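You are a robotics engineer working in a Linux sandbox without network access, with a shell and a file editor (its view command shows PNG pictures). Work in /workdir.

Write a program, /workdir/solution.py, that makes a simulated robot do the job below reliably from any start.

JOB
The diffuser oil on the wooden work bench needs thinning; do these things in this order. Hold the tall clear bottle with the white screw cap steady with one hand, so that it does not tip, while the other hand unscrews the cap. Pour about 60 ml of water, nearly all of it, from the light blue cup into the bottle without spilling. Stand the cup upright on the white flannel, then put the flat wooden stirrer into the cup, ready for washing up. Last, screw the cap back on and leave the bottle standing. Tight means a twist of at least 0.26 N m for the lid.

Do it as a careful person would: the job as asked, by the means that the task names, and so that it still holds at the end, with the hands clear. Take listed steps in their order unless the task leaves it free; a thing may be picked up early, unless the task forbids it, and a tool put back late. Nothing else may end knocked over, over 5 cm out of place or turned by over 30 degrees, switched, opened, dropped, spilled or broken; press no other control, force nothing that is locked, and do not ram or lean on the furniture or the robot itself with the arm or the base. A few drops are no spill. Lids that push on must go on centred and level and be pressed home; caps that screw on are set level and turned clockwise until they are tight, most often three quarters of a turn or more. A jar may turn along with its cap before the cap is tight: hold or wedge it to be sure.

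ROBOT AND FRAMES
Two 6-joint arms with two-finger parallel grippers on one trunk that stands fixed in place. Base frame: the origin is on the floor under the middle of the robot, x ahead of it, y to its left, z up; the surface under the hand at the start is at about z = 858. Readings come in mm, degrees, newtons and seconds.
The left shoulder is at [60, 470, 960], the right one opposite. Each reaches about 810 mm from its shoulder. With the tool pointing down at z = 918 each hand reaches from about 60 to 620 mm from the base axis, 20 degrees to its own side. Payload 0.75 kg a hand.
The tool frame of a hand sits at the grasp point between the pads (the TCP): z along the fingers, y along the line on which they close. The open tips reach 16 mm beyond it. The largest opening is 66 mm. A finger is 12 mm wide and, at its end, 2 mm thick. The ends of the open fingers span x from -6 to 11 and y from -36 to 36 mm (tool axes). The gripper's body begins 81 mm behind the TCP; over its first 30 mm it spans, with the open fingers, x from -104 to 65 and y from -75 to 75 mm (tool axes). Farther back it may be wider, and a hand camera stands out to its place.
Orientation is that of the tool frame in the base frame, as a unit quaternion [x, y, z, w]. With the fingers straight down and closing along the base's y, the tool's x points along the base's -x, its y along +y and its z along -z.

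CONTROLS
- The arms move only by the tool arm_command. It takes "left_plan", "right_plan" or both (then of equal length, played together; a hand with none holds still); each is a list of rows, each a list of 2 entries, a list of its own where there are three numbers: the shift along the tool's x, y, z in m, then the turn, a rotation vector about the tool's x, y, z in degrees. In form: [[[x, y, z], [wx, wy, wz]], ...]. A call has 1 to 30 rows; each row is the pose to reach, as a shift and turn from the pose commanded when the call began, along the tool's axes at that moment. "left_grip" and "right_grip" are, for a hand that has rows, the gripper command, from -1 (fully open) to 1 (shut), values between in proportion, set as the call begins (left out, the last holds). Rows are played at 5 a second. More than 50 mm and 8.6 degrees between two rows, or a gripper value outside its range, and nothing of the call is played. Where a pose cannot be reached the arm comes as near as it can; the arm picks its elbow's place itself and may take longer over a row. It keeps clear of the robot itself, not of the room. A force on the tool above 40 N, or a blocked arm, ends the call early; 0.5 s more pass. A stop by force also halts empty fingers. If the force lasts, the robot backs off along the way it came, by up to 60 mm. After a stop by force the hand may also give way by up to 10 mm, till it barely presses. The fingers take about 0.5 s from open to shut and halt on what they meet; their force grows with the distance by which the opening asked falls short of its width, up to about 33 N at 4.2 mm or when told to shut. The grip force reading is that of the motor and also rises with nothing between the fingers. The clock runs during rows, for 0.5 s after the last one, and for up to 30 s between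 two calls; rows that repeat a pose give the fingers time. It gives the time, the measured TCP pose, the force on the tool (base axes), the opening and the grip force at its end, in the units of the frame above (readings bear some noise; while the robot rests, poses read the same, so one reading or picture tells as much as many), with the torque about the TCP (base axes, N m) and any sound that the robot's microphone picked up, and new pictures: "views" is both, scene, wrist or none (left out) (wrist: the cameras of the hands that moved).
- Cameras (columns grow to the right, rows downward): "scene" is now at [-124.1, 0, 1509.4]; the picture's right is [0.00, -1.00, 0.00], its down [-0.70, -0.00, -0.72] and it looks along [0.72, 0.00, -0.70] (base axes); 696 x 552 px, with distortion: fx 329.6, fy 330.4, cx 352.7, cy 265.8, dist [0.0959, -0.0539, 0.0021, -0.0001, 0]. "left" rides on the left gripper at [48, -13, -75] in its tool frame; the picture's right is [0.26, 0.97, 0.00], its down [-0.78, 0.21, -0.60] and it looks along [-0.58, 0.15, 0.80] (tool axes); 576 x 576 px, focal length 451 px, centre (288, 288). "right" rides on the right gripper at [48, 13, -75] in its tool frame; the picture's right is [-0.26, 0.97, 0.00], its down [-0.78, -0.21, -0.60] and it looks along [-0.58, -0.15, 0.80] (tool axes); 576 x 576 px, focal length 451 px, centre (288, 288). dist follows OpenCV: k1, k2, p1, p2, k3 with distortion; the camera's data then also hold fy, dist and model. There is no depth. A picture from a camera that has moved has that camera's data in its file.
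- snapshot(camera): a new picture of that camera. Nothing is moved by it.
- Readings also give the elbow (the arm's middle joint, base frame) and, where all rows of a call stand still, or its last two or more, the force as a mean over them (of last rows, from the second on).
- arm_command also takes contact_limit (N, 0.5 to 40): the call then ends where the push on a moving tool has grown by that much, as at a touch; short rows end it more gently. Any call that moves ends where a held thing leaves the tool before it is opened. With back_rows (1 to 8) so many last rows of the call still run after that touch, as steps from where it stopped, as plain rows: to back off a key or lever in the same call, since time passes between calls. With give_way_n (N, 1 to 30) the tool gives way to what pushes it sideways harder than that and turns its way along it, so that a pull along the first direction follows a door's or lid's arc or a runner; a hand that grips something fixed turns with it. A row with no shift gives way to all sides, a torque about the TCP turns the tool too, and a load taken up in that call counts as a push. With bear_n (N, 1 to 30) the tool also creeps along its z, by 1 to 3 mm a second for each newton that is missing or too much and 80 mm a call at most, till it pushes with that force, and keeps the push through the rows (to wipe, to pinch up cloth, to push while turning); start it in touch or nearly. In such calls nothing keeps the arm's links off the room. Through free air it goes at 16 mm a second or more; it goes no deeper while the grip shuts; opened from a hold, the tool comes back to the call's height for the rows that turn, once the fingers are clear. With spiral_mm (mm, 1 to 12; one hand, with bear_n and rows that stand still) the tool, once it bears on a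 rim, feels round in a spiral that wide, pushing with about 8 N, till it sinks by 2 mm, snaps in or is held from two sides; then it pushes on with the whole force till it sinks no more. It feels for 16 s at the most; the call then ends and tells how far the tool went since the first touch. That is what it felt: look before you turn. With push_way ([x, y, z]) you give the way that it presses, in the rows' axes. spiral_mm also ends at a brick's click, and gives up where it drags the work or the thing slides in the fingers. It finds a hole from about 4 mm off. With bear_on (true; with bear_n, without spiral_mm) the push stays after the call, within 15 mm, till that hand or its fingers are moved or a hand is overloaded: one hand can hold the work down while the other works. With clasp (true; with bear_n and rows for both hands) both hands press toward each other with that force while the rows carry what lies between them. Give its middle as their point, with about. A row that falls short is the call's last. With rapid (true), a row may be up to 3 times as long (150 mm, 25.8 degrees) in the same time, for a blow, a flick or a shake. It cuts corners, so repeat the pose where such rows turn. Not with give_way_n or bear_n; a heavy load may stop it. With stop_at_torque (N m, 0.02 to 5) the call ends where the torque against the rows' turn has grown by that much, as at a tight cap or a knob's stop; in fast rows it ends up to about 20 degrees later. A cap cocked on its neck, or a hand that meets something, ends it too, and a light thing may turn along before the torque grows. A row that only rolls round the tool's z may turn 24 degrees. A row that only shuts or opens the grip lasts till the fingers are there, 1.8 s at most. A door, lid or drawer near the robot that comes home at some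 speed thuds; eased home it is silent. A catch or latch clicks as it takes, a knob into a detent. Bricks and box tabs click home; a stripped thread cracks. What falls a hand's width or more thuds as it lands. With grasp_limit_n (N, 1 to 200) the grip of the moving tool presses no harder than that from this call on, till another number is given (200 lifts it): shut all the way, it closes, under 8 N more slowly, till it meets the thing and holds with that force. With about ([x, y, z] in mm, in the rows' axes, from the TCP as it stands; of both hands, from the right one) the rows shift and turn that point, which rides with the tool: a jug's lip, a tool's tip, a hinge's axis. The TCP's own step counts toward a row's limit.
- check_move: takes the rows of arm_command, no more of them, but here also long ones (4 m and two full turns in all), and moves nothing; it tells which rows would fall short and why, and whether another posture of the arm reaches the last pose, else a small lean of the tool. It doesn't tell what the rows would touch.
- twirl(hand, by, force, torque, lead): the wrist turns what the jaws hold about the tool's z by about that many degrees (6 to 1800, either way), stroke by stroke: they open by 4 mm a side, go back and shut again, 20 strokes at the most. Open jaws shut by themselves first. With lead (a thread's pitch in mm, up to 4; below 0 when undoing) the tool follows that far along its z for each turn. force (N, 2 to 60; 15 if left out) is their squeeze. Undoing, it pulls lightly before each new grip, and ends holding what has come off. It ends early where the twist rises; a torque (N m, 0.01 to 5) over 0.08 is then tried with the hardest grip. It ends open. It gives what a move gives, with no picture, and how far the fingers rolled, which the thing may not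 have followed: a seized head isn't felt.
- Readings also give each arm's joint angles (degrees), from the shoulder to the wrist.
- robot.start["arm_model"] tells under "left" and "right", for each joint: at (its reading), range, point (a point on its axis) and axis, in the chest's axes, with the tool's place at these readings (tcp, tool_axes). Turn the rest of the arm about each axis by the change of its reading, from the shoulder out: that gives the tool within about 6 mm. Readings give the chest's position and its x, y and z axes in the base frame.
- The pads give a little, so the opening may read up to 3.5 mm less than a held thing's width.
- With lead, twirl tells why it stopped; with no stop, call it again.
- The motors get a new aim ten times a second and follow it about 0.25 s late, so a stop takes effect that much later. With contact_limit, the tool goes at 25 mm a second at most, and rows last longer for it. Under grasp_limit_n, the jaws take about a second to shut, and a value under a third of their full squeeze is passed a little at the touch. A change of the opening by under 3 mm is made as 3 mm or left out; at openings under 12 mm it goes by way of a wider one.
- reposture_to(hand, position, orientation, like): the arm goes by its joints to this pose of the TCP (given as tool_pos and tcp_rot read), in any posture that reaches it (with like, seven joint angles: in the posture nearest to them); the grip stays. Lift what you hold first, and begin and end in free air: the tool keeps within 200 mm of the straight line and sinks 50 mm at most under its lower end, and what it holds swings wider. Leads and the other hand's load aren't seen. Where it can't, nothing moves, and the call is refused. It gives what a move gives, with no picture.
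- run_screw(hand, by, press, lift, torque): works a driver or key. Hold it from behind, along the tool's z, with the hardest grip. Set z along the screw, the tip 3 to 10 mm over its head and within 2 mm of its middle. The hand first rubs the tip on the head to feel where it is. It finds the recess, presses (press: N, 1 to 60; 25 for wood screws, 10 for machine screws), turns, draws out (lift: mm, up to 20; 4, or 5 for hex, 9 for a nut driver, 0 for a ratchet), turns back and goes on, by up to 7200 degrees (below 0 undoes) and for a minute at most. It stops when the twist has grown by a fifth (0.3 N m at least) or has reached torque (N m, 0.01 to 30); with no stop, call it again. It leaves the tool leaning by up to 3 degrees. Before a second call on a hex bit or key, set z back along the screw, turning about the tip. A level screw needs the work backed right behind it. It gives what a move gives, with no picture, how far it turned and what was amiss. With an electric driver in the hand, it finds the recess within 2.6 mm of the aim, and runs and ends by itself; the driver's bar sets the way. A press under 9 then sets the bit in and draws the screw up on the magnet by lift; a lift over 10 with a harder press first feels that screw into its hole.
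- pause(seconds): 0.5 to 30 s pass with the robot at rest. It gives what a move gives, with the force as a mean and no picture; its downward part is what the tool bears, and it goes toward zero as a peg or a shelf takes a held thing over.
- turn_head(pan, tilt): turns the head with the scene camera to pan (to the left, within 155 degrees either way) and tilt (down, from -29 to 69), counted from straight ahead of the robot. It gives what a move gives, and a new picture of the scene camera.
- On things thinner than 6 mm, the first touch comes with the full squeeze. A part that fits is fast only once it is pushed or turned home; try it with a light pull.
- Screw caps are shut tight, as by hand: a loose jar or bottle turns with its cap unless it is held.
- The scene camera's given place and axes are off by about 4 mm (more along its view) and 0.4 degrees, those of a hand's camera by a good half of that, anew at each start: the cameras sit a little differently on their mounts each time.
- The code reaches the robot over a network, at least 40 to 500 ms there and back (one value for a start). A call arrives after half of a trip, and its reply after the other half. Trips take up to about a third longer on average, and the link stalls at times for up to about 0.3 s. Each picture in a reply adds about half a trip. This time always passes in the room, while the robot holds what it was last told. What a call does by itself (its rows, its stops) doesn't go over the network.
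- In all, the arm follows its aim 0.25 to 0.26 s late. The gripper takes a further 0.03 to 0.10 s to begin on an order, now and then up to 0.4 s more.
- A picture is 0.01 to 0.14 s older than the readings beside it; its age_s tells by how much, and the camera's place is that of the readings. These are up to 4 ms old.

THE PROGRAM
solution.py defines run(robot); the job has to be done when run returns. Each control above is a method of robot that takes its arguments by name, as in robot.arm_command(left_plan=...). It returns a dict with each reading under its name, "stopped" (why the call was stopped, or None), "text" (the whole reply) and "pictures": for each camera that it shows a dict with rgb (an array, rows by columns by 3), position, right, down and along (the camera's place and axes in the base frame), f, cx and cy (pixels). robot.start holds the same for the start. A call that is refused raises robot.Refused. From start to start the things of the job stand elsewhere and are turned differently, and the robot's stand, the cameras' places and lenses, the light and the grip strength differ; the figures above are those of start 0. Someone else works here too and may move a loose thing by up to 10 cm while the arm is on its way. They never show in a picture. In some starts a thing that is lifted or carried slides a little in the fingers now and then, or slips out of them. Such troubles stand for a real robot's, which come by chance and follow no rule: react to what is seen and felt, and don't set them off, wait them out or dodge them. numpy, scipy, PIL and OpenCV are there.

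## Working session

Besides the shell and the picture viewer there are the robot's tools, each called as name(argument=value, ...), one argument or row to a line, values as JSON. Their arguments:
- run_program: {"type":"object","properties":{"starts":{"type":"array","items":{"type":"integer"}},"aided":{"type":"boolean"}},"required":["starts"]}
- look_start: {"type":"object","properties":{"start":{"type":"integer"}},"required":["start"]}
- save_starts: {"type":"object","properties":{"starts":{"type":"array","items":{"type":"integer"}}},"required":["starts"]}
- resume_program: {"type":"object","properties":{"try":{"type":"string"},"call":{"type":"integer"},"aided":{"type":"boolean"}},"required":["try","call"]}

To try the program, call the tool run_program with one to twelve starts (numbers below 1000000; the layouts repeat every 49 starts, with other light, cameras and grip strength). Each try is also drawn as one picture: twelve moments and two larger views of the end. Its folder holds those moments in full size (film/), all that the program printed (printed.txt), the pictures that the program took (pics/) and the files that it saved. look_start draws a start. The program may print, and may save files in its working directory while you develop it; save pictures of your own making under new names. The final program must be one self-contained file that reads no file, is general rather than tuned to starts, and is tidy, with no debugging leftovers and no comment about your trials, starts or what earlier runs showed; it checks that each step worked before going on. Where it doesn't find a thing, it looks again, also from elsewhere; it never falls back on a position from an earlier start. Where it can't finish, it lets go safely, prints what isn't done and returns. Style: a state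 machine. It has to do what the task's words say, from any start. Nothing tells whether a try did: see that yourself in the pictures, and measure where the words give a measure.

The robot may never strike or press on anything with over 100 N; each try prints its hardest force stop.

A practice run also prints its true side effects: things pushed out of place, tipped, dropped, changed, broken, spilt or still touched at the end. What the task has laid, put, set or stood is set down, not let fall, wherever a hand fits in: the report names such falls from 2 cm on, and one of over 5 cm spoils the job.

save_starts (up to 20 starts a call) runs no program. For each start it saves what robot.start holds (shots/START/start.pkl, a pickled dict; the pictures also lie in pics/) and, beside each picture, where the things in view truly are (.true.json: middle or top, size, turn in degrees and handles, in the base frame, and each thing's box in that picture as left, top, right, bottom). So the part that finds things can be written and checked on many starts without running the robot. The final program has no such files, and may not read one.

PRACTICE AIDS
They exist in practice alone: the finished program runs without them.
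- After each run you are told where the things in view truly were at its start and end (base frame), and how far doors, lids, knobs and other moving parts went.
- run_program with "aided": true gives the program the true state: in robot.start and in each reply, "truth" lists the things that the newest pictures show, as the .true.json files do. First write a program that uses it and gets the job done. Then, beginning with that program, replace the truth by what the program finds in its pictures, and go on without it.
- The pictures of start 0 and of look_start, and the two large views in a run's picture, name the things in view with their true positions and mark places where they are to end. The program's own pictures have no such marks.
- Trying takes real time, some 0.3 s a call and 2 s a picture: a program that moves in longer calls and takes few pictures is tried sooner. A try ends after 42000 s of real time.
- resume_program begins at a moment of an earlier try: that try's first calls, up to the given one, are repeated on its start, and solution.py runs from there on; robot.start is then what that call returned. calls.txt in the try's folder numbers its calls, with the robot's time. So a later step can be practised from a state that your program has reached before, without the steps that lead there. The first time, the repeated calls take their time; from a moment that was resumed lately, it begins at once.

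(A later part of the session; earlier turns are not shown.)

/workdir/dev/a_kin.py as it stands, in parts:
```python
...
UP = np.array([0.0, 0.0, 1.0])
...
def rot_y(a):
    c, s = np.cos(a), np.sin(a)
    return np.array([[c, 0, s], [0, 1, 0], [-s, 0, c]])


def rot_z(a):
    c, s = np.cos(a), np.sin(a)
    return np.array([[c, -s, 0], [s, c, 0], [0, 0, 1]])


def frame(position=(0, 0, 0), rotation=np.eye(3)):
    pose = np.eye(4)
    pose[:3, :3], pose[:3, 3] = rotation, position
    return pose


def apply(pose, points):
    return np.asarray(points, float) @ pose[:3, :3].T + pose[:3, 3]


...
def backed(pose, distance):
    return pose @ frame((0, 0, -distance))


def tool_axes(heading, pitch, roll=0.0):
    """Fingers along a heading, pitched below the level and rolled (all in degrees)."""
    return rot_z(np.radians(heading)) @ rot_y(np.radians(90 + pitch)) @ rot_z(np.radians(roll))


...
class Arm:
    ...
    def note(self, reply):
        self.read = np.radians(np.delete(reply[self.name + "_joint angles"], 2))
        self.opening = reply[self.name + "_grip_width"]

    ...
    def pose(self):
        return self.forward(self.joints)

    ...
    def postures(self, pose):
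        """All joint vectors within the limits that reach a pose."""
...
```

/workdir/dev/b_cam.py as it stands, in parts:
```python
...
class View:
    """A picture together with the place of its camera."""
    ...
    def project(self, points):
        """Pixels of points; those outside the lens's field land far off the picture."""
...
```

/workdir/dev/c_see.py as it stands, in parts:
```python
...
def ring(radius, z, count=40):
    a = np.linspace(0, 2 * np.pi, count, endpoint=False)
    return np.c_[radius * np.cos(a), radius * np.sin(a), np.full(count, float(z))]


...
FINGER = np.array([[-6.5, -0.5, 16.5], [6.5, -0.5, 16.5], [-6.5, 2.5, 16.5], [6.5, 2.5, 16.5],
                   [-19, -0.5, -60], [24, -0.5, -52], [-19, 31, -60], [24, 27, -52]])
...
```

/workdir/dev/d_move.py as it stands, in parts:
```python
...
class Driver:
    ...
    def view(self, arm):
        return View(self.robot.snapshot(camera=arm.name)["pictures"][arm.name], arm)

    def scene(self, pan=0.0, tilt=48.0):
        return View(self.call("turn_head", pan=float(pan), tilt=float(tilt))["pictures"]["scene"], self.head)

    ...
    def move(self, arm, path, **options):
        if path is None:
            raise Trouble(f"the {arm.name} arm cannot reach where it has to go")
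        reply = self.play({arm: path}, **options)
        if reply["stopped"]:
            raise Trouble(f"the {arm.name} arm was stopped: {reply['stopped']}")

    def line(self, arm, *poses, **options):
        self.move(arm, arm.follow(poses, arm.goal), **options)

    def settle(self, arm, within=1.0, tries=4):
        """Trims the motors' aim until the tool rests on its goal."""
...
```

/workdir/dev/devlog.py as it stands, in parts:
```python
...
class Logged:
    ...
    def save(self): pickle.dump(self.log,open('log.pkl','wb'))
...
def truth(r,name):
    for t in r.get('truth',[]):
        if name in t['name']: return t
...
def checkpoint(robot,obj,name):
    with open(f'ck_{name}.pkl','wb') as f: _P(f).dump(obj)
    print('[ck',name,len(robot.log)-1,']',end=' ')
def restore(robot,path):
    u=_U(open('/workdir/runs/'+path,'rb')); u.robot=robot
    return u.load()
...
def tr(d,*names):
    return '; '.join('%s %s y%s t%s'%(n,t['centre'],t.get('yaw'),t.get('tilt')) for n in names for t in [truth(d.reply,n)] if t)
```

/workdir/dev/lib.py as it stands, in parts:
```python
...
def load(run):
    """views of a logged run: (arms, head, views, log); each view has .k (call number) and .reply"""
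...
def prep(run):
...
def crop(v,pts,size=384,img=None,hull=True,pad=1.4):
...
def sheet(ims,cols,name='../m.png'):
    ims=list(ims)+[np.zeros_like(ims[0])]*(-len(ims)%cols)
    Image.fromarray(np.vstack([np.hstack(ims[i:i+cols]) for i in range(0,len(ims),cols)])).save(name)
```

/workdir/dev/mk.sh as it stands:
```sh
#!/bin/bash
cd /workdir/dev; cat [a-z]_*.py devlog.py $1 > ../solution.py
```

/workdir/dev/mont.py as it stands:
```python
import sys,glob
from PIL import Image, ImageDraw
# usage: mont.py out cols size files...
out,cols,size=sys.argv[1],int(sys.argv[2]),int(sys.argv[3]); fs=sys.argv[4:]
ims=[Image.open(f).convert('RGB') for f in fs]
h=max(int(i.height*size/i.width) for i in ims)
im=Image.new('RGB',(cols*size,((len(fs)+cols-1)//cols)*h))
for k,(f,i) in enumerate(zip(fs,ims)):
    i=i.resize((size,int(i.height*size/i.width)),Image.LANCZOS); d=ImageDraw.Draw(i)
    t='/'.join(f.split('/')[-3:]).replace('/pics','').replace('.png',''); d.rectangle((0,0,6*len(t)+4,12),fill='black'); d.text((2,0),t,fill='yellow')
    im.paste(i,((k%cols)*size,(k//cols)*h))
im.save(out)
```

View /workdir/m.png

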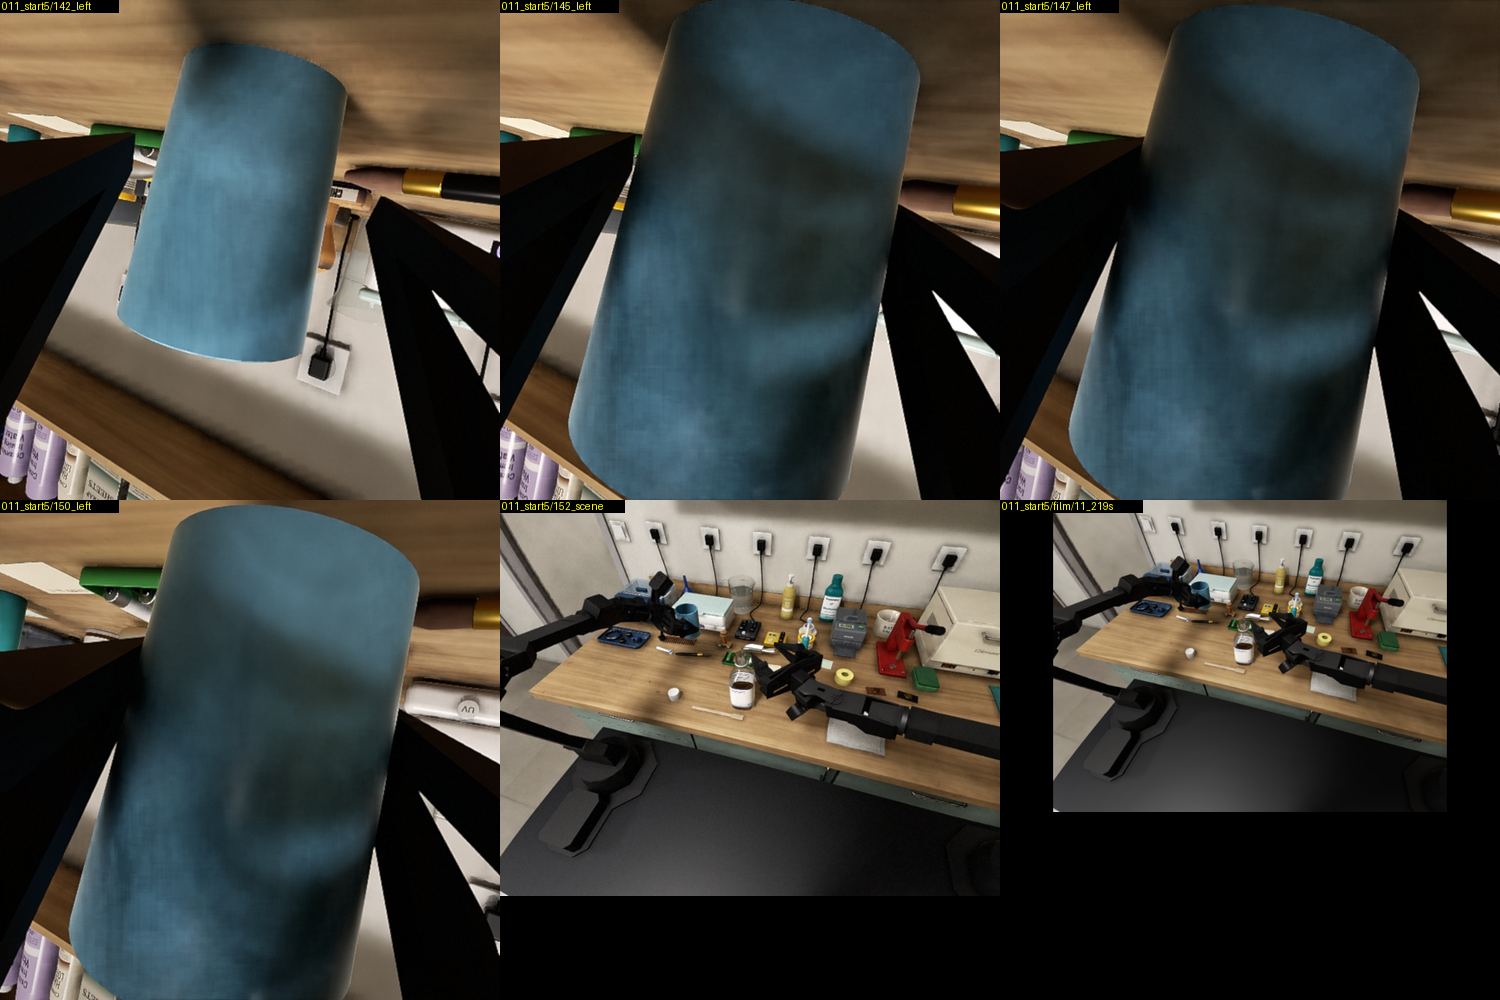

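```bash
cd /workdir/dev; cat > exp8.py <<'EOF'
def run(robot):
    robot=Logged(robot)
    try:
        d,_=restore(robot,'011_start5/ck_a.pkl'); L,R=d.arms.values()
        b=np.array([370.2,194,858.]); hold=frame(UP*35,tool_axes(0,32))
        def cup(P,u,t,a=-90): return frame(P,rot_z(np.radians(u))@rot_y(np.radians(t)))@frame((-32.7,0,-85.5),rot_z(np.radians(-a)))
        def go(a,P):
            q=min(a.postures(P),key=lambda s:abs(s-a.goal).sum())
            d.move(a,np.linspace(a.goal,q,20)); print(np.degrees(q),np.degrees(a.joints)); d.settle(a)
        go(R,backed(frame(b+UP*255,tool_axes(50,-10,180)),130))
        u=-110; U=np.array([np.cos(np.radians(u)),np.sin(np.radians(u)),0])
        def P(t): 
            back=np.interp(t,[0,30,50,60,90,115],[45,28,11,6,4,3]); up=np.interp(t,[0,30,50,60,90,115],[25,22,16,13,7,6])
            return cup(b+UP*(213+up)-U*back,u,t)@hold
        go(L,P(0)); print(tr(d,'beaker')); d.view(R); d.view(L)
        checkpoint(robot,(d,hold),'a')
        t0=0
        for t in (30,50,60,66,72,78,84,90,100,112):
            d.line(L,*[P(x) for x in np.linspace(t0,t,4)[1:]],spin=20 if t<=50 else 6); t0=t
            e=L.pose[:3,3]-P(t)[:3,3]
            d.view(R); print(t,e,tr(d,'beaker')[6:],[l for l in d.reply['text'].split('\n') if 'left_' not in l and 'right_' not in l and 'chest' not in l and 'head' not in l and 'allow' not in l and 'clock' not in l])
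        d.view(L); d.scene(15)
        d.line(L,*[P(x) for x in np.linspace(t0,0,12)[1:]]); d.view(R); d.scene(15)
        print(truth(d.reply,'bottle'))
        checkpoint(robot,(d,hold),'b')
    finally: robot.save()
EOF
./mk.sh exp8.py
```

```text
(no output)
```

resume_program(
  try="011_start5",
  call=119,
  aided=true,
)

```text
start 5: the program ran to its end; ended at 264 s after 33 calls; force stops 0; side effects: spilled 13 ml or g; beaker is still touched; something was spilt; picture: runs/012_start5/film.png
truly, at the start (base frame, mm): diffuser oil bottle middle [371.0, 190.0, 963.0], turned 6.0 degrees; soaking beaker middle [455.0, 384.0, 899.0], turned -44.0 degrees; face flannel middle [366.0, -175.0, 859.0], its own corners [[288.0, -92.0, 859.0], [283.0, -249.0, 859.0], [440.0, -257.0, 859.0], [445.0, -99.0, 859.0]], 100% lying open; wooden stirrer middle [304.0, 262.0, 859.0], turned -90.0 degrees; lid middle [371.0, 190.0, 1058.0], turned 6.0 degrees; stud press lever middle [602.0, -303.0, 1084.0], turned to -0.0 degrees (shut 0.0, open 32.0); make-up brush middle [554.0, 459.0, 863.0], turned -78.0 degrees; spare brush head middle [549.0, 584.0, 864.0], turned -100.0 degrees; leather tab middle [538.0, -343.0, 861.0], turned -102.0 degrees; rechargeable battery middle [569.0, 311.0, 867.0], turned -90.0 degrees; hot towel cabinet door middle [697.0, -549.0, 987.0], turned to 0.0 degrees (shut 0.0, open 88.0); sponge middle [627.0, -403.0, 873.0]; stud press ram middle [668.0, -304.0, 973.0], slid to 0.0 (shut 0.0, open 37.0); leather tab middle [538.0, -243.0, 861.0], turned -82.0 degrees
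truly, at the end (base frame, mm): diffuser oil bottle middle [370.0, 193.0, 963.0], turned 8.0 degrees; soaking beaker middle [398.0, 266.0, 1054.0], turned -29.0 degrees; face flannel middle [366.0, -175.0, 859.0], its own corners [[288.0, -92.0, 859.0], [283.0, -249.0, 859.0], [440.0, -257.0, 859.0], [445.0, -99.0, 859.0]], 100% lying open; wooden stirrer middle [304.0, 262.0, 859.0], turned -90.0 degrees; lid middle [331.0, 427.0, 871.0], turned 128.0 degrees; rechargeable battery middle [569.0, 251.0, 867.0], turned -90.0 degrees; rechargeable battery middle [569.0, 283.0, 867.0], turned -90.0 degrees; rechargeable battery middle [569.0, 221.0, 867.0], turned -90.0 degrees; rechargeable battery middle [569.0, 311.0, 867.0], turned -90.0 degrees; battery tray middle [569.0, 267.0, 862.0], turned -90.0 degrees; laundry tag middle [559.0, 137.0, 857.0], turned -85.0 degrees; salt scoop middle [646.0, 206.0, 871.0], turned -90.0 degrees; make-up brush middle [554.0, 459.0, 863.0], turned -78.0 degrees; laundry stamp middle [649.0, 356.0, 895.0], turned -90.0 degrees; electric toothbrush middle [598.0, 27.0, 964.0], turned -90.0 degrees; battery tester test button middle [704.0, 169.0, 882.0], slid to -0.0 (shut 0.0, open 3.0)
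truly, parts that move: stud press lever turns from 0 (shut) to 32 (open) degrees: -0 at the start, -0 to -0 on the way, -0 at the end; hot towel cabinet door turns from 0 (shut) to 88 (open) degrees: 0 at the start, 0 to 0 on the way, 0 at the end; stud press ram slides from 0 (shut) to 37 (open) mm: 0 at the start, 0 to 0 on the way, 0 at the end; ultraviolet steriliser start button slides from 0 (shut) to 3 (open) mm: -0 at the start, -0 to -0 on the way, -0 at the end; battery tester test button slides from 0 (shut) to 3 (open) mm: -0 at the start, -0 to -0 on the way, -0 at the end; electric toothbrush power button slides from 0 (shut) to 3 (open) mm: -0 at the start, -0 to -0 on the way, -0 at the end
[  75.8   23.5   97.9 -144.9   48.2  -29.9] [  76.1   23.3   97.8 -144.5   48.1  -30.2]
[  38.6  -20.9  132.4  126.3  -19.6 -117.8] [  38.2  -20.5  132.1  126.2  -19.1 -118.2]
beaker [396.0, 267.0, 1052.0] y-29.0 t0
[ck a 8 ] 30 [-1.2  0.1 -1.5]  [396.0, 266.0, 1069.0] y-28.0 t30 []
50 [-0.8  0.5 -3. ]  [392.0, 255.0, 1081.0] y-26.0 t50 []
60 [-1.3  0.2 -1.5]  [389.0, 249.0, 1088.0] y-25.0 t60 []
66 [-0.8 -0.5 -0.6]  [389.0, 247.0, 1094.0] y-24.0 t66 []
72 [-1.6 -0.5 -0.6]  [388.0, 246.0, 1098.0] y-23.0 t72 []
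78 [-0.2  1.   0.4]  [388.0, 244.0, 1103.0] y-22.0 t78 []
84 [-0.7 -0.4 -0.2]  [387.0, 240.0, 1107.0] y-22.0 t84 []
90 [-0.2 -0.5 -0.5]  [386.0, 237.0, 1110.0] y-21.0 t90 []
100 [-0.7 -0.6  0.8]  [383.0, 230.0, 1118.0] y-19.0 t100 []
112 [0.8 3.3 3.2]  [381.0, 225.0, 1127.0] y-17.0 t111 []
{'name': 'diffuser oil bottle', 'centre': [370.0, 193.0, 963.0], 'size': [76.0, 76.0, 213.0], 'yaw': 8.0, 'tilt': 0, 'foot_top_z': [856.0, 1069.0]}
[ck b 33 ]
```

```bash
cd /workdir; ls runs/012_start5/pics/*.png | tail -17; python3 dev/mont.py m.png 4 400 $(ls runs/012_start5/pics/*_right.png | tail -12)
```

```text
runs/012_start5/pics/153_scene.png
runs/012_start5/pics/160_right.png
runs/012_start5/pics/161_left.png
runs/012_start5/pics/164_right.png
runs/012_start5/pics/166_right.png
runs/012_start5/pics/168_right.png
runs/012_start5/pics/170_right.png
runs/012_start5/pics/172_right.png
runs/012_start5/pics/175_right.png
runs/012_start5/pics/177_right.png
runs/012_start5/pics/179_right.png
runs/012_start5/pics/181_right.png
runs/012_start5/pics/183_right.png
runs/012_start5/pics/184_left.png
runs/012_start5/pics/185_scene.png
runs/012_start5/pics/187_right.png
runs/012_start5/pics/188_scene.png
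```

View /workdir/m.png

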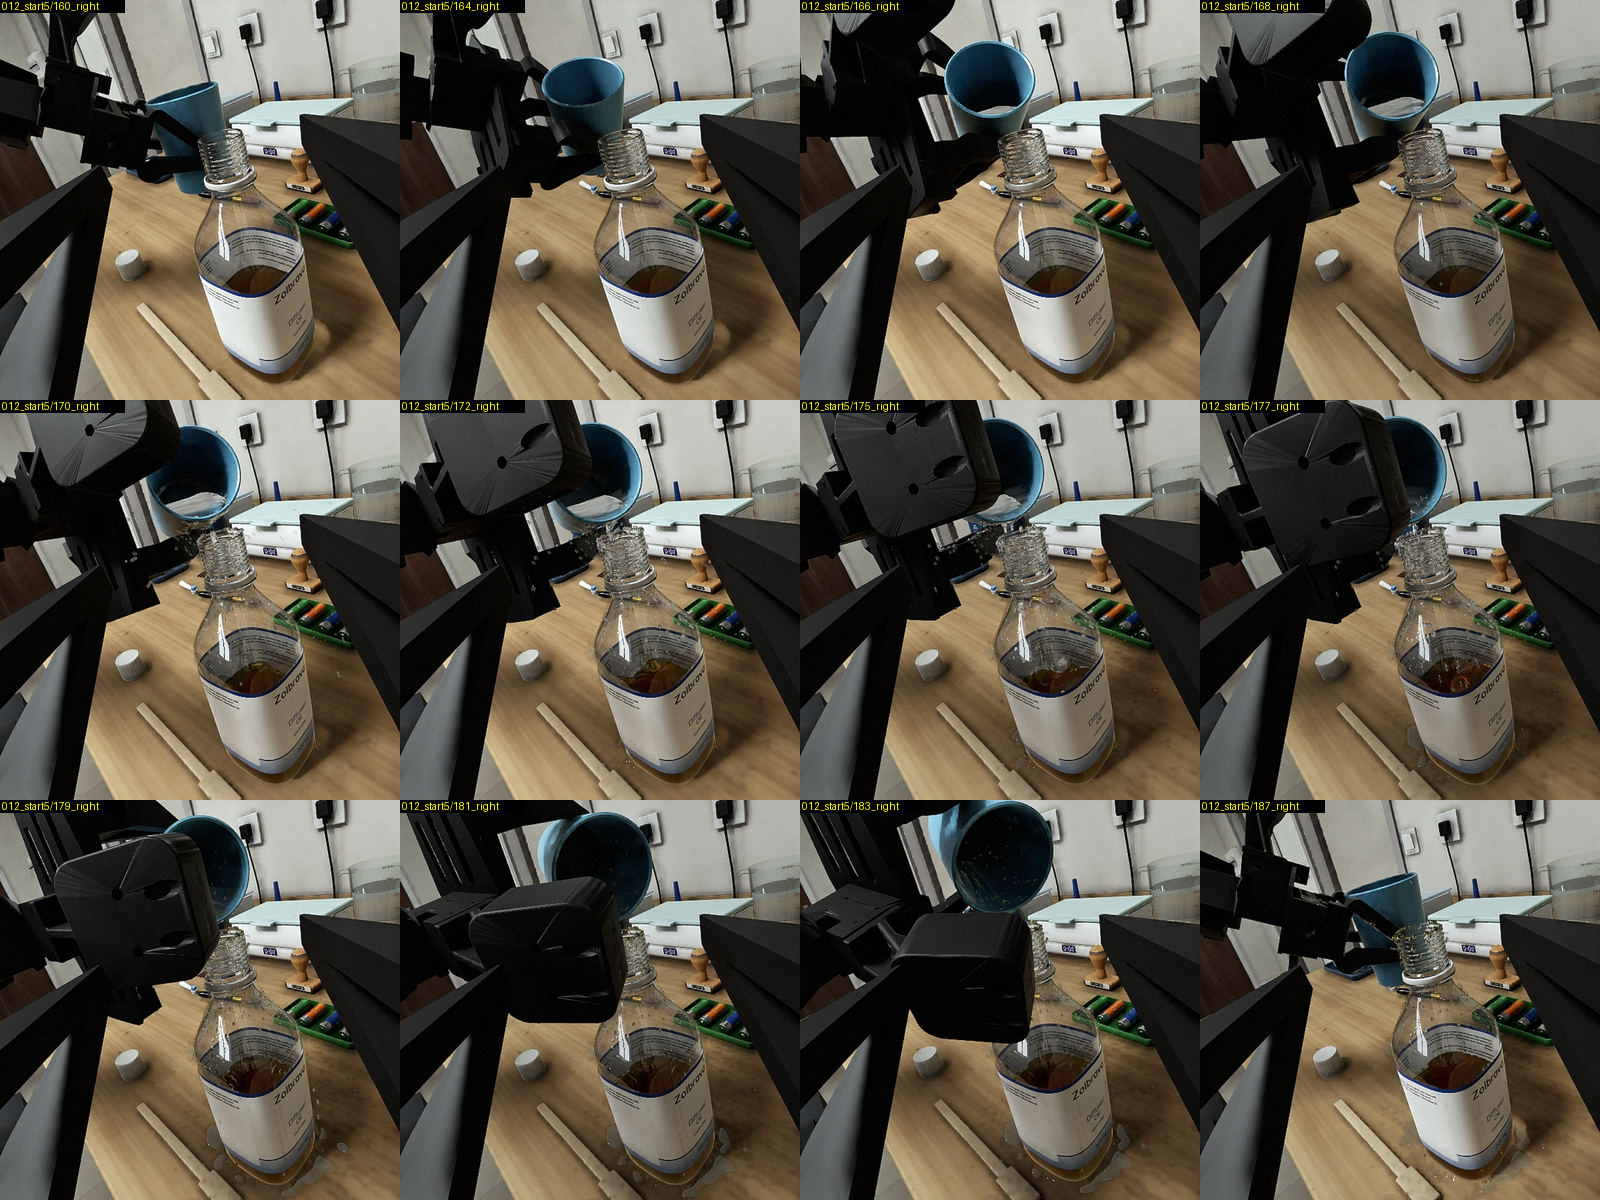

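```bash
cd /workdir/dev; cat >> lib.py <<'EOF'
def resumed(run,base):
    """views of a resumed run, with the calibration of the base run"""
    arms,head,_,_,_=prep('/workdir/runs/'+base); log=pickle.load(open('/workdir/runs/'+run+'/log.pkl','rb')); views=[]
    for k,(n,kw,r) in enumerate(log):
        for a in arms.values():
            if a.name+'_joint angles' in r: a.note(r)
        for c,p in r['pictures'].items():
            v=View(p,head if c=='scene' else arms[c]); v.k=k; v.reply=r; v.cam=c; views.append(v)
    return arms,head,views,log
EOF
cat > t.py <<'EOF'
from lib import *
arms,head,views,log=resumed('012_start5','007_start5')
b=np.array([370.2,194,858.])
ims=[]
for v in views:
    if v.cam=='right' and v.k>0:
        pts=np.r_[ring(15,213,16),[[0,0,213]]]+b
        ims.append(crop(v,pts,400,hull=False,pad=2.8))
ims=ims[2:9]
for v in views:
    if v.cam=='left' and v.k>10: ims.append(cv2.resize(v.rgb,(400,400)))
sheet(ims,4)
EOF
python3 t.py
```

```text
(no output)
```

View /workdir/m.png

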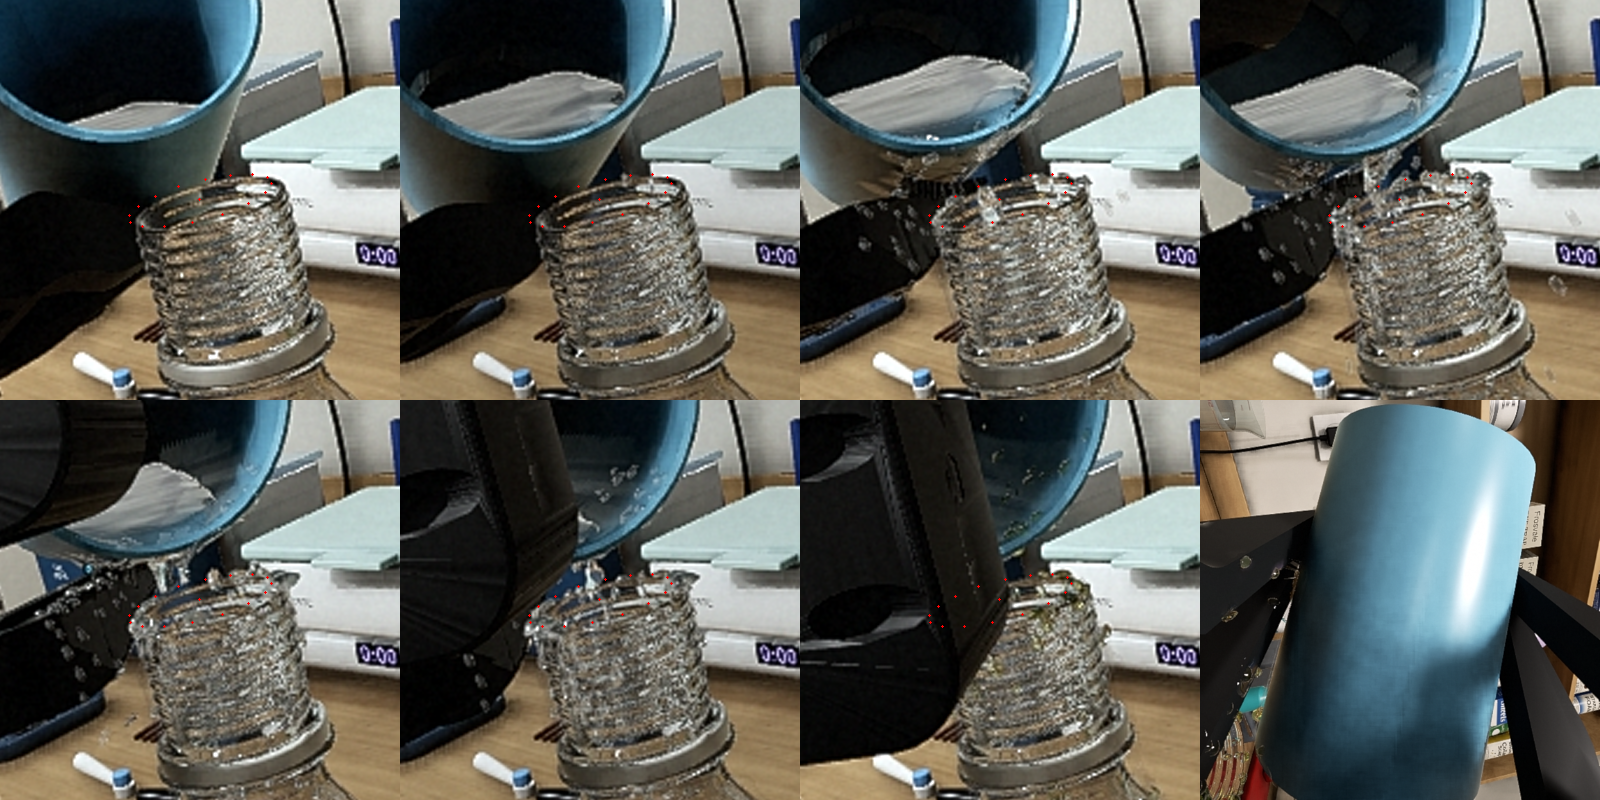

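```bash
cd /workdir/dev; cat > exp9.py <<'EOF'
def run(robot):
    robot=Logged(robot)
    try:
        d,hold=restore(robot,'012_start5/ck_a.pkl'); L,R=d.arms.values()
        b=np.array([370.7,193.6,856.7]); fwd,gap,spin,side=eval(open('/workdir/dev/par.txt').read())
        def cup(P,u,t,a=-90): return frame(P,rot_z(np.radians(u))@rot_y(np.radians(t)))@frame((-32.7,0,-85.5),rot_z(np.radians(-a)))
        u=-110; U=np.array([np.cos(np.radians(u)),np.sin(np.radians(u)),0])
        def P(t): 
            f=np.interp(t,[0,30,50,58],[-45,-26,-6,fwd])
            up=gap+np.clip((f+15)*np.tan(np.radians(86.4-max(t,30))),0,30)+np.interp(t,[0,45,58],[20,4,0])
            return cup(b+UP*(213+up)+U*f+np.cross(UP,U)*side,u,t)@hold
        d.line(L,*[P(x) for x in np.linspace(0,58,12)[1:]],spin=15); d.settle(L,0.7); d.view(R); print(L.pose[:3,3]-P(58)[:3,3])
        d.line(L,*[P(x) for x in np.linspace(58,78,8)[1:]],spin=spin);  d.view(R); print(L.pose[:3,3]-P(78)[:3,3])
        d.line(L,*[P(x) for x in np.linspace(78,100,8)[1:]],spin=spin); d.view(R)
        d.line(L,*[P(x) for x in np.linspace(100,0,12)[1:]]); d.view(R)
    finally: robot.save()
EOF
echo "2,2.5,6,0" > par.txt; ./mk.sh exp9.py
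```

```text
(no output)
```

resume_program(
  try="012_start5",
  call=127,
)

```text
start 5: the program ran to its end; ended at 251 s after 11 calls; force stops 0; side effects: beaker is still touched; picture: runs/013_start5/film.png
truly, at the start (base frame, mm): diffuser oil bottle middle [371.0, 190.0, 963.0], turned 6.0 degrees; soaking beaker middle [455.0, 384.0, 899.0], turned -44.0 degrees; face flannel middle [366.0, -175.0, 859.0], its own corners [[288.0, -92.0, 859.0], [283.0, -249.0, 859.0], [440.0, -257.0, 859.0], [445.0, -99.0, 859.0]], 100% lying open; wooden stirrer middle [304.0, 262.0, 859.0], turned -90.0 degrees; lid middle [371.0, 190.0, 1058.0], turned 6.0 degrees; stud press lever middle [602.0, -303.0, 1084.0], turned to -0.0 degrees (shut 0.0, open 32.0); make-up brush middle [554.0, 459.0, 863.0], turned -78.0 degrees; spare brush head middle [549.0, 584.0, 864.0], turned -100.0 degrees; leather tab middle [538.0, -343.0, 861.0], turned -102.0 degrees; rechargeable battery middle [569.0, 311.0, 867.0], turned -90.0 degrees; hot towel cabinet door middle [697.0, -549.0, 987.0], turned to 0.0 degrees (shut 0.0, open 88.0); sponge middle [627.0, -403.0, 873.0]; stud press ram middle [668.0, -304.0, 973.0], slid to 0.0 (shut 0.0, open 37.0); leather tab middle [538.0, -243.0, 861.0], turned -82.0 degrees
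truly, at the end (base frame, mm): diffuser oil bottle middle [370.0, 192.0, 963.0], turned 8.0 degrees; soaking beaker middle [397.0, 265.0, 1050.0], turned -29.0 degrees; face flannel middle [366.0, -175.0, 859.0], its own corners [[288.0, -92.0, 859.0], [283.0, -249.0, 859.0], [440.0, -257.0, 859.0], [445.0, -99.0, 859.0]], 100% lying open; wooden stirrer middle [304.0, 262.0, 859.0], turned -90.0 degrees; lid middle [331.0, 427.0, 871.0], turned 128.0 degrees; rechargeable battery middle [569.0, 251.0, 867.0], turned -90.0 degrees; rechargeable battery middle [569.0, 283.0, 867.0], turned -90.0 degrees; rechargeable battery middle [569.0, 221.0, 867.0], turned -90.0 degrees; rechargeable battery middle [569.0, 311.0, 867.0], turned -90.0 degrees; battery tray middle [569.0, 267.0, 862.0], turned -90.0 degrees; laundry tag middle [559.0, 137.0, 857.0], turned -85.0 degrees; salt scoop middle [646.0, 206.0, 871.0], turned -90.0 degrees; make-up brush middle [554.0, 459.0, 863.0], turned -78.0 degrees; laundry stamp middle [649.0, 356.0, 895.0], turned -90.0 degrees; electric toothbrush power button middle [583.0, 27.0, 956.0], slid to -0.0 (shut 0.0, open 3.0); electric toothbrush middle [598.0, 27.0, 964.0], turned -90.0 degrees
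truly, parts that move: stud press lever turns from 0 (shut) to 32 (open) degrees: -0 at the start, -0 to -0 on the way, -0 at the end; hot towel cabinet door turns from 0 (shut) to 88 (open) degrees: 0 at the start, 0 to 0 on the way, 0 at the end; stud press ram slides from 0 (shut) to 37 (open) mm: 0 at the start, 0 to 0 on the way, 0 at the end; ultraviolet steriliser start button slides from 0 (shut) to 3 (open) mm: -0 at the start, -0 to -0 on the way, -0 at the end; electric toothbrush power button slides from 0 (shut) to 3 (open) mm: -0 at the start, -0 to -0 on the way, -0 at the end
[0.2 0.2 0.3]
[ 0.1 -0.7  0.6]
```

```bash
cd /workdir/dev; cat > t.py <<'EOF'
from lib import *
arms,head,views,log=resumed(sys.argv[1],'007_start5')
b=np.array([370.7,193.6,856.7])
ims=[];im2=[]
for v in views:
    if v.cam=='right' and v.k>0:
        pts=np.r_[ring(15,213,16),[[0,0,213]]]+b
        ims.append(crop(v,pts,400,hull=False,pad=2.8)); im2.append(cv2.resize(v.rgb[176:,176:],(400,400)))
sheet(ims+im2,4)
EOF
python3 t.py 013_start5
```

```text
(no output)
```

View /workdir/m.png

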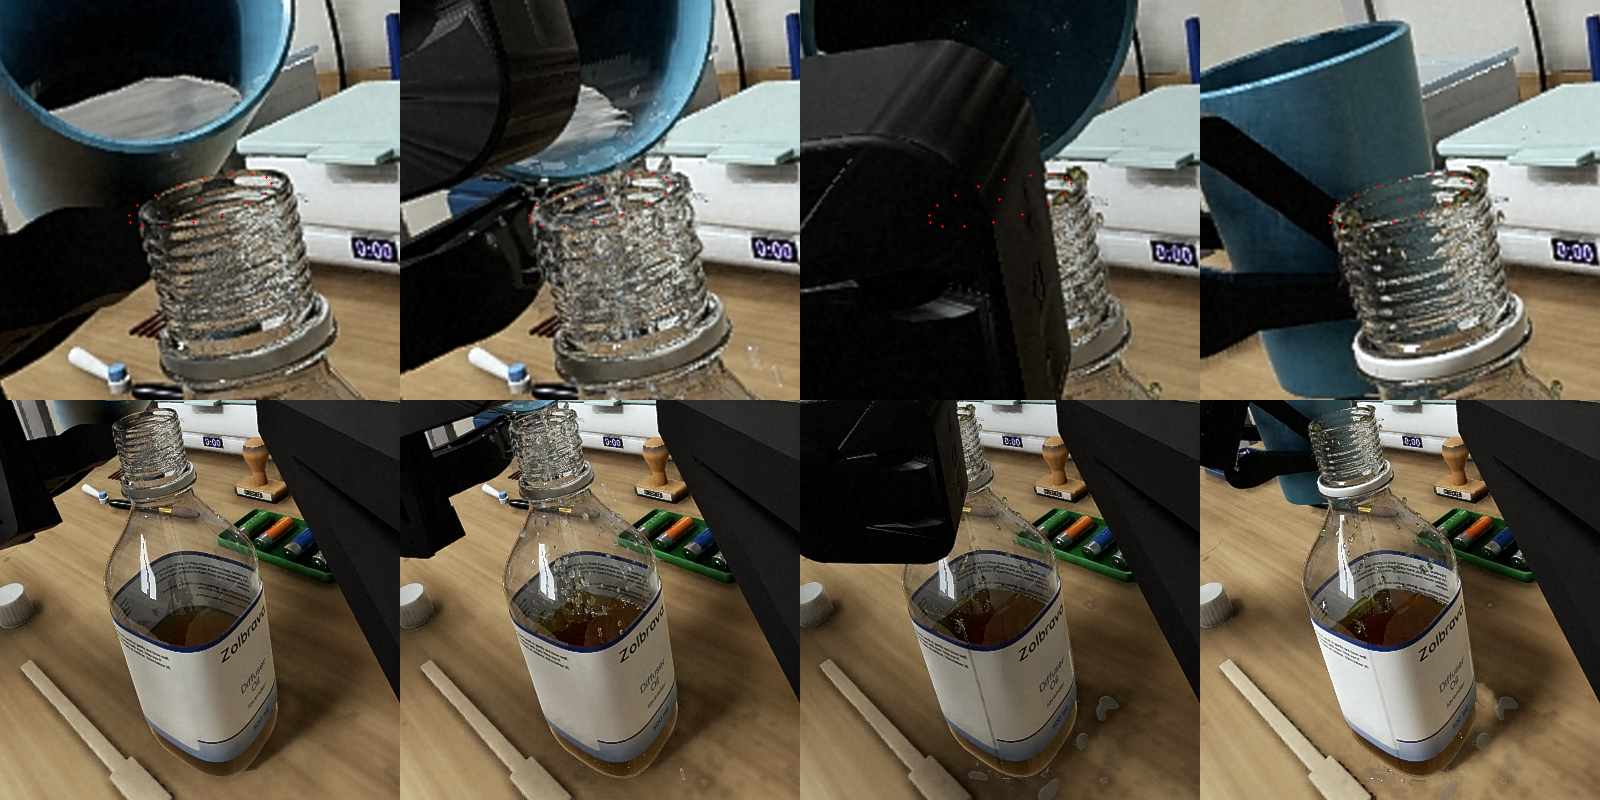

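```bash
cd /workdir/dev; echo "2,2.5,1.5,1" > par.txt
```

```text
(no output)
```

resume_program(
  try="012_start5",
  call=127,
)

```text
start 5: the program ran to its end; ended at 273 s after 14 calls; force stops 0; side effects: spilled 6 ml or g; beaker is still touched; something was spilt; picture: runs/014_start5/film.png
truly, at the start (base frame, mm): diffuser oil bottle middle [371.0, 190.0, 963.0], turned 6.0 degrees; soaking beaker middle [455.0, 384.0, 899.0], turned -44.0 degrees; face flannel middle [366.0, -175.0, 859.0], its own corners [[288.0, -92.0, 859.0], [283.0, -249.0, 859.0], [440.0, -257.0, 859.0], [445.0, -99.0, 859.0]], 100% lying open; wooden stirrer middle [304.0, 262.0, 859.0], turned -90.0 degrees; lid middle [371.0, 190.0, 1058.0], turned 6.0 degrees; stud press lever middle [602.0, -303.0, 1084.0], turned to -0.0 degrees (shut 0.0, open 32.0); make-up brush middle [554.0, 459.0, 863.0], turned -78.0 degrees; spare brush head middle [549.0, 584.0, 864.0], turned -100.0 degrees; leather tab middle [538.0, -343.0, 861.0], turned -102.0 degrees; rechargeable battery middle [569.0, 311.0, 867.0], turned -90.0 degrees; hot towel cabinet door middle [697.0, -549.0, 987.0], turned to 0.0 degrees (shut 0.0, open 88.0); sponge middle [627.0, -403.0, 873.0]; stud press ram middle [668.0, -304.0, 973.0], slid to 0.0 (shut 0.0, open 37.0); leather tab middle [538.0, -243.0, 861.0], turned -82.0 degrees
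truly, at the end (base frame, mm): diffuser oil bottle middle [370.0, 192.0, 963.0], turned 8.0 degrees; soaking beaker middle [398.0, 266.0, 1050.0], turned -29.0 degrees; face flannel middle [366.0, -175.0, 859.0], its own corners [[288.0, -92.0, 859.0], [283.0, -249.0, 859.0], [440.0, -257.0, 859.0], [445.0, -99.0, 859.0]], 100% lying open; wooden stirrer middle [304.0, 262.0, 859.0], turned -90.0 degrees; lid middle [331.0, 427.0, 871.0], turned 128.0 degrees; rechargeable battery middle [569.0, 251.0, 867.0], turned -90.0 degrees; rechargeable battery middle [569.0, 283.0, 867.0], turned -90.0 degrees; rechargeable battery middle [569.0, 221.0, 867.0], turned -90.0 degrees; rechargeable battery middle [569.0, 311.0, 867.0], turned -90.0 degrees; battery tray middle [569.0, 267.0, 862.0], turned -90.0 degrees; laundry tag middle [559.0, 137.0, 857.0], turned -85.0 degrees; salt scoop middle [646.0, 206.0, 871.0], turned -90.0 degrees; make-up brush middle [554.0, 459.0, 863.0], turned -78.0 degrees; laundry stamp middle [649.0, 356.0, 895.0], turned -90.0 degrees; electric toothbrush power button middle [583.0, 27.0, 956.0], slid to -0.0 (shut 0.0, open 3.0); electric toothbrush middle [598.0, 27.0, 964.0], turned -90.0 degrees
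truly, parts that move: stud press lever turns from 0 (shut) to 32 (open) degrees: -0 at the start, -0 to -0 on the way, -0 at the end; hot towel cabinet door turns from 0 (shut) to 88 (open) degrees: 0 at the start, 0 to 0 on the way, 0 at the end; stud press ram slides from 0 (shut) to 37 (open) mm: 0 at the start, 0 to 0 on the way, 0 at the end; electric toothbrush power button slides from 0 (shut) to 3 (open) mm: -0 at the start, -0 to -0 on the way, -0 at the end; battery tester test button slides from 0 (shut) to 3 (open) mm: -0 at the start, -0 to -0 on the way, -0 at the end
[ 0.2 -0.2  0.2]
[ 0.4 -1.3  1.4]
```

```bash
cd /workdir/dev; python3 t.py 014_start5
```

```text
(no output)
```

View /workdir/m.png

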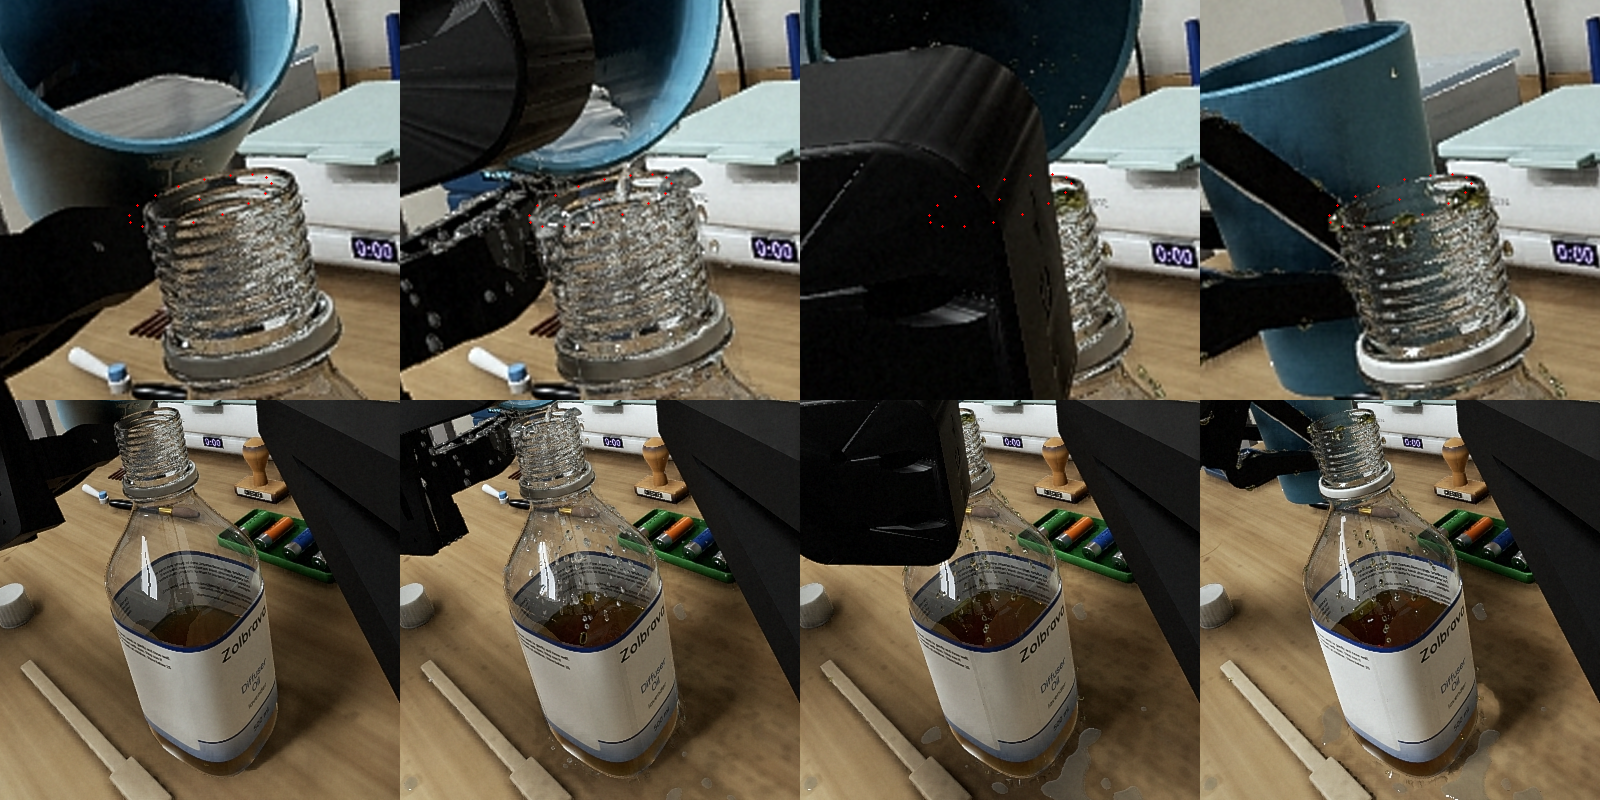

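```bash
cd /workdir/dev; cat > t2.py <<'EOF'
from lib import *
arms,head,views,log=resumed('012_start5','007_start5')
L=arms['left']
def box(x,y,z): return np.array(list(itertools.product(x,y,z)),float)
ims=[]
for v in [v for v in views if v.cam=='right' and v.k>0][:8]:
    L.note(log[v.k-1][2] if 'left_joint angles' not in v.reply else v.reply)
    im=cv2.resize(((v.rgb/255.)**0.45*255).astype(np.uint8),None,fx=2,fy=2,interpolation=cv2.INTER_CUBIC)
    parts=[(FINGER+[0,L.opening/2,0])*[1,s,1] for s in (1,-1)]+[box((-40,40),(-75,75),(-111,-81)),box((-104,-30),(-30,30),(-140,-81))]
    for p,col in zip(parts,[(255,0,0),(255,255,0),(0,255,0),(0,255,255)]):
        px=v.project(apply(L.pose,p))*2+.5
        cv2.polylines(im,[cv2.convexHull(px.astype(np.int32))],True,col,1)
    ims.append(im[:760,:760])
sheet([ims[i] for i in (0,1,3,5)],2)
EOF
python3 t2.py
```

```text
(no output)
```

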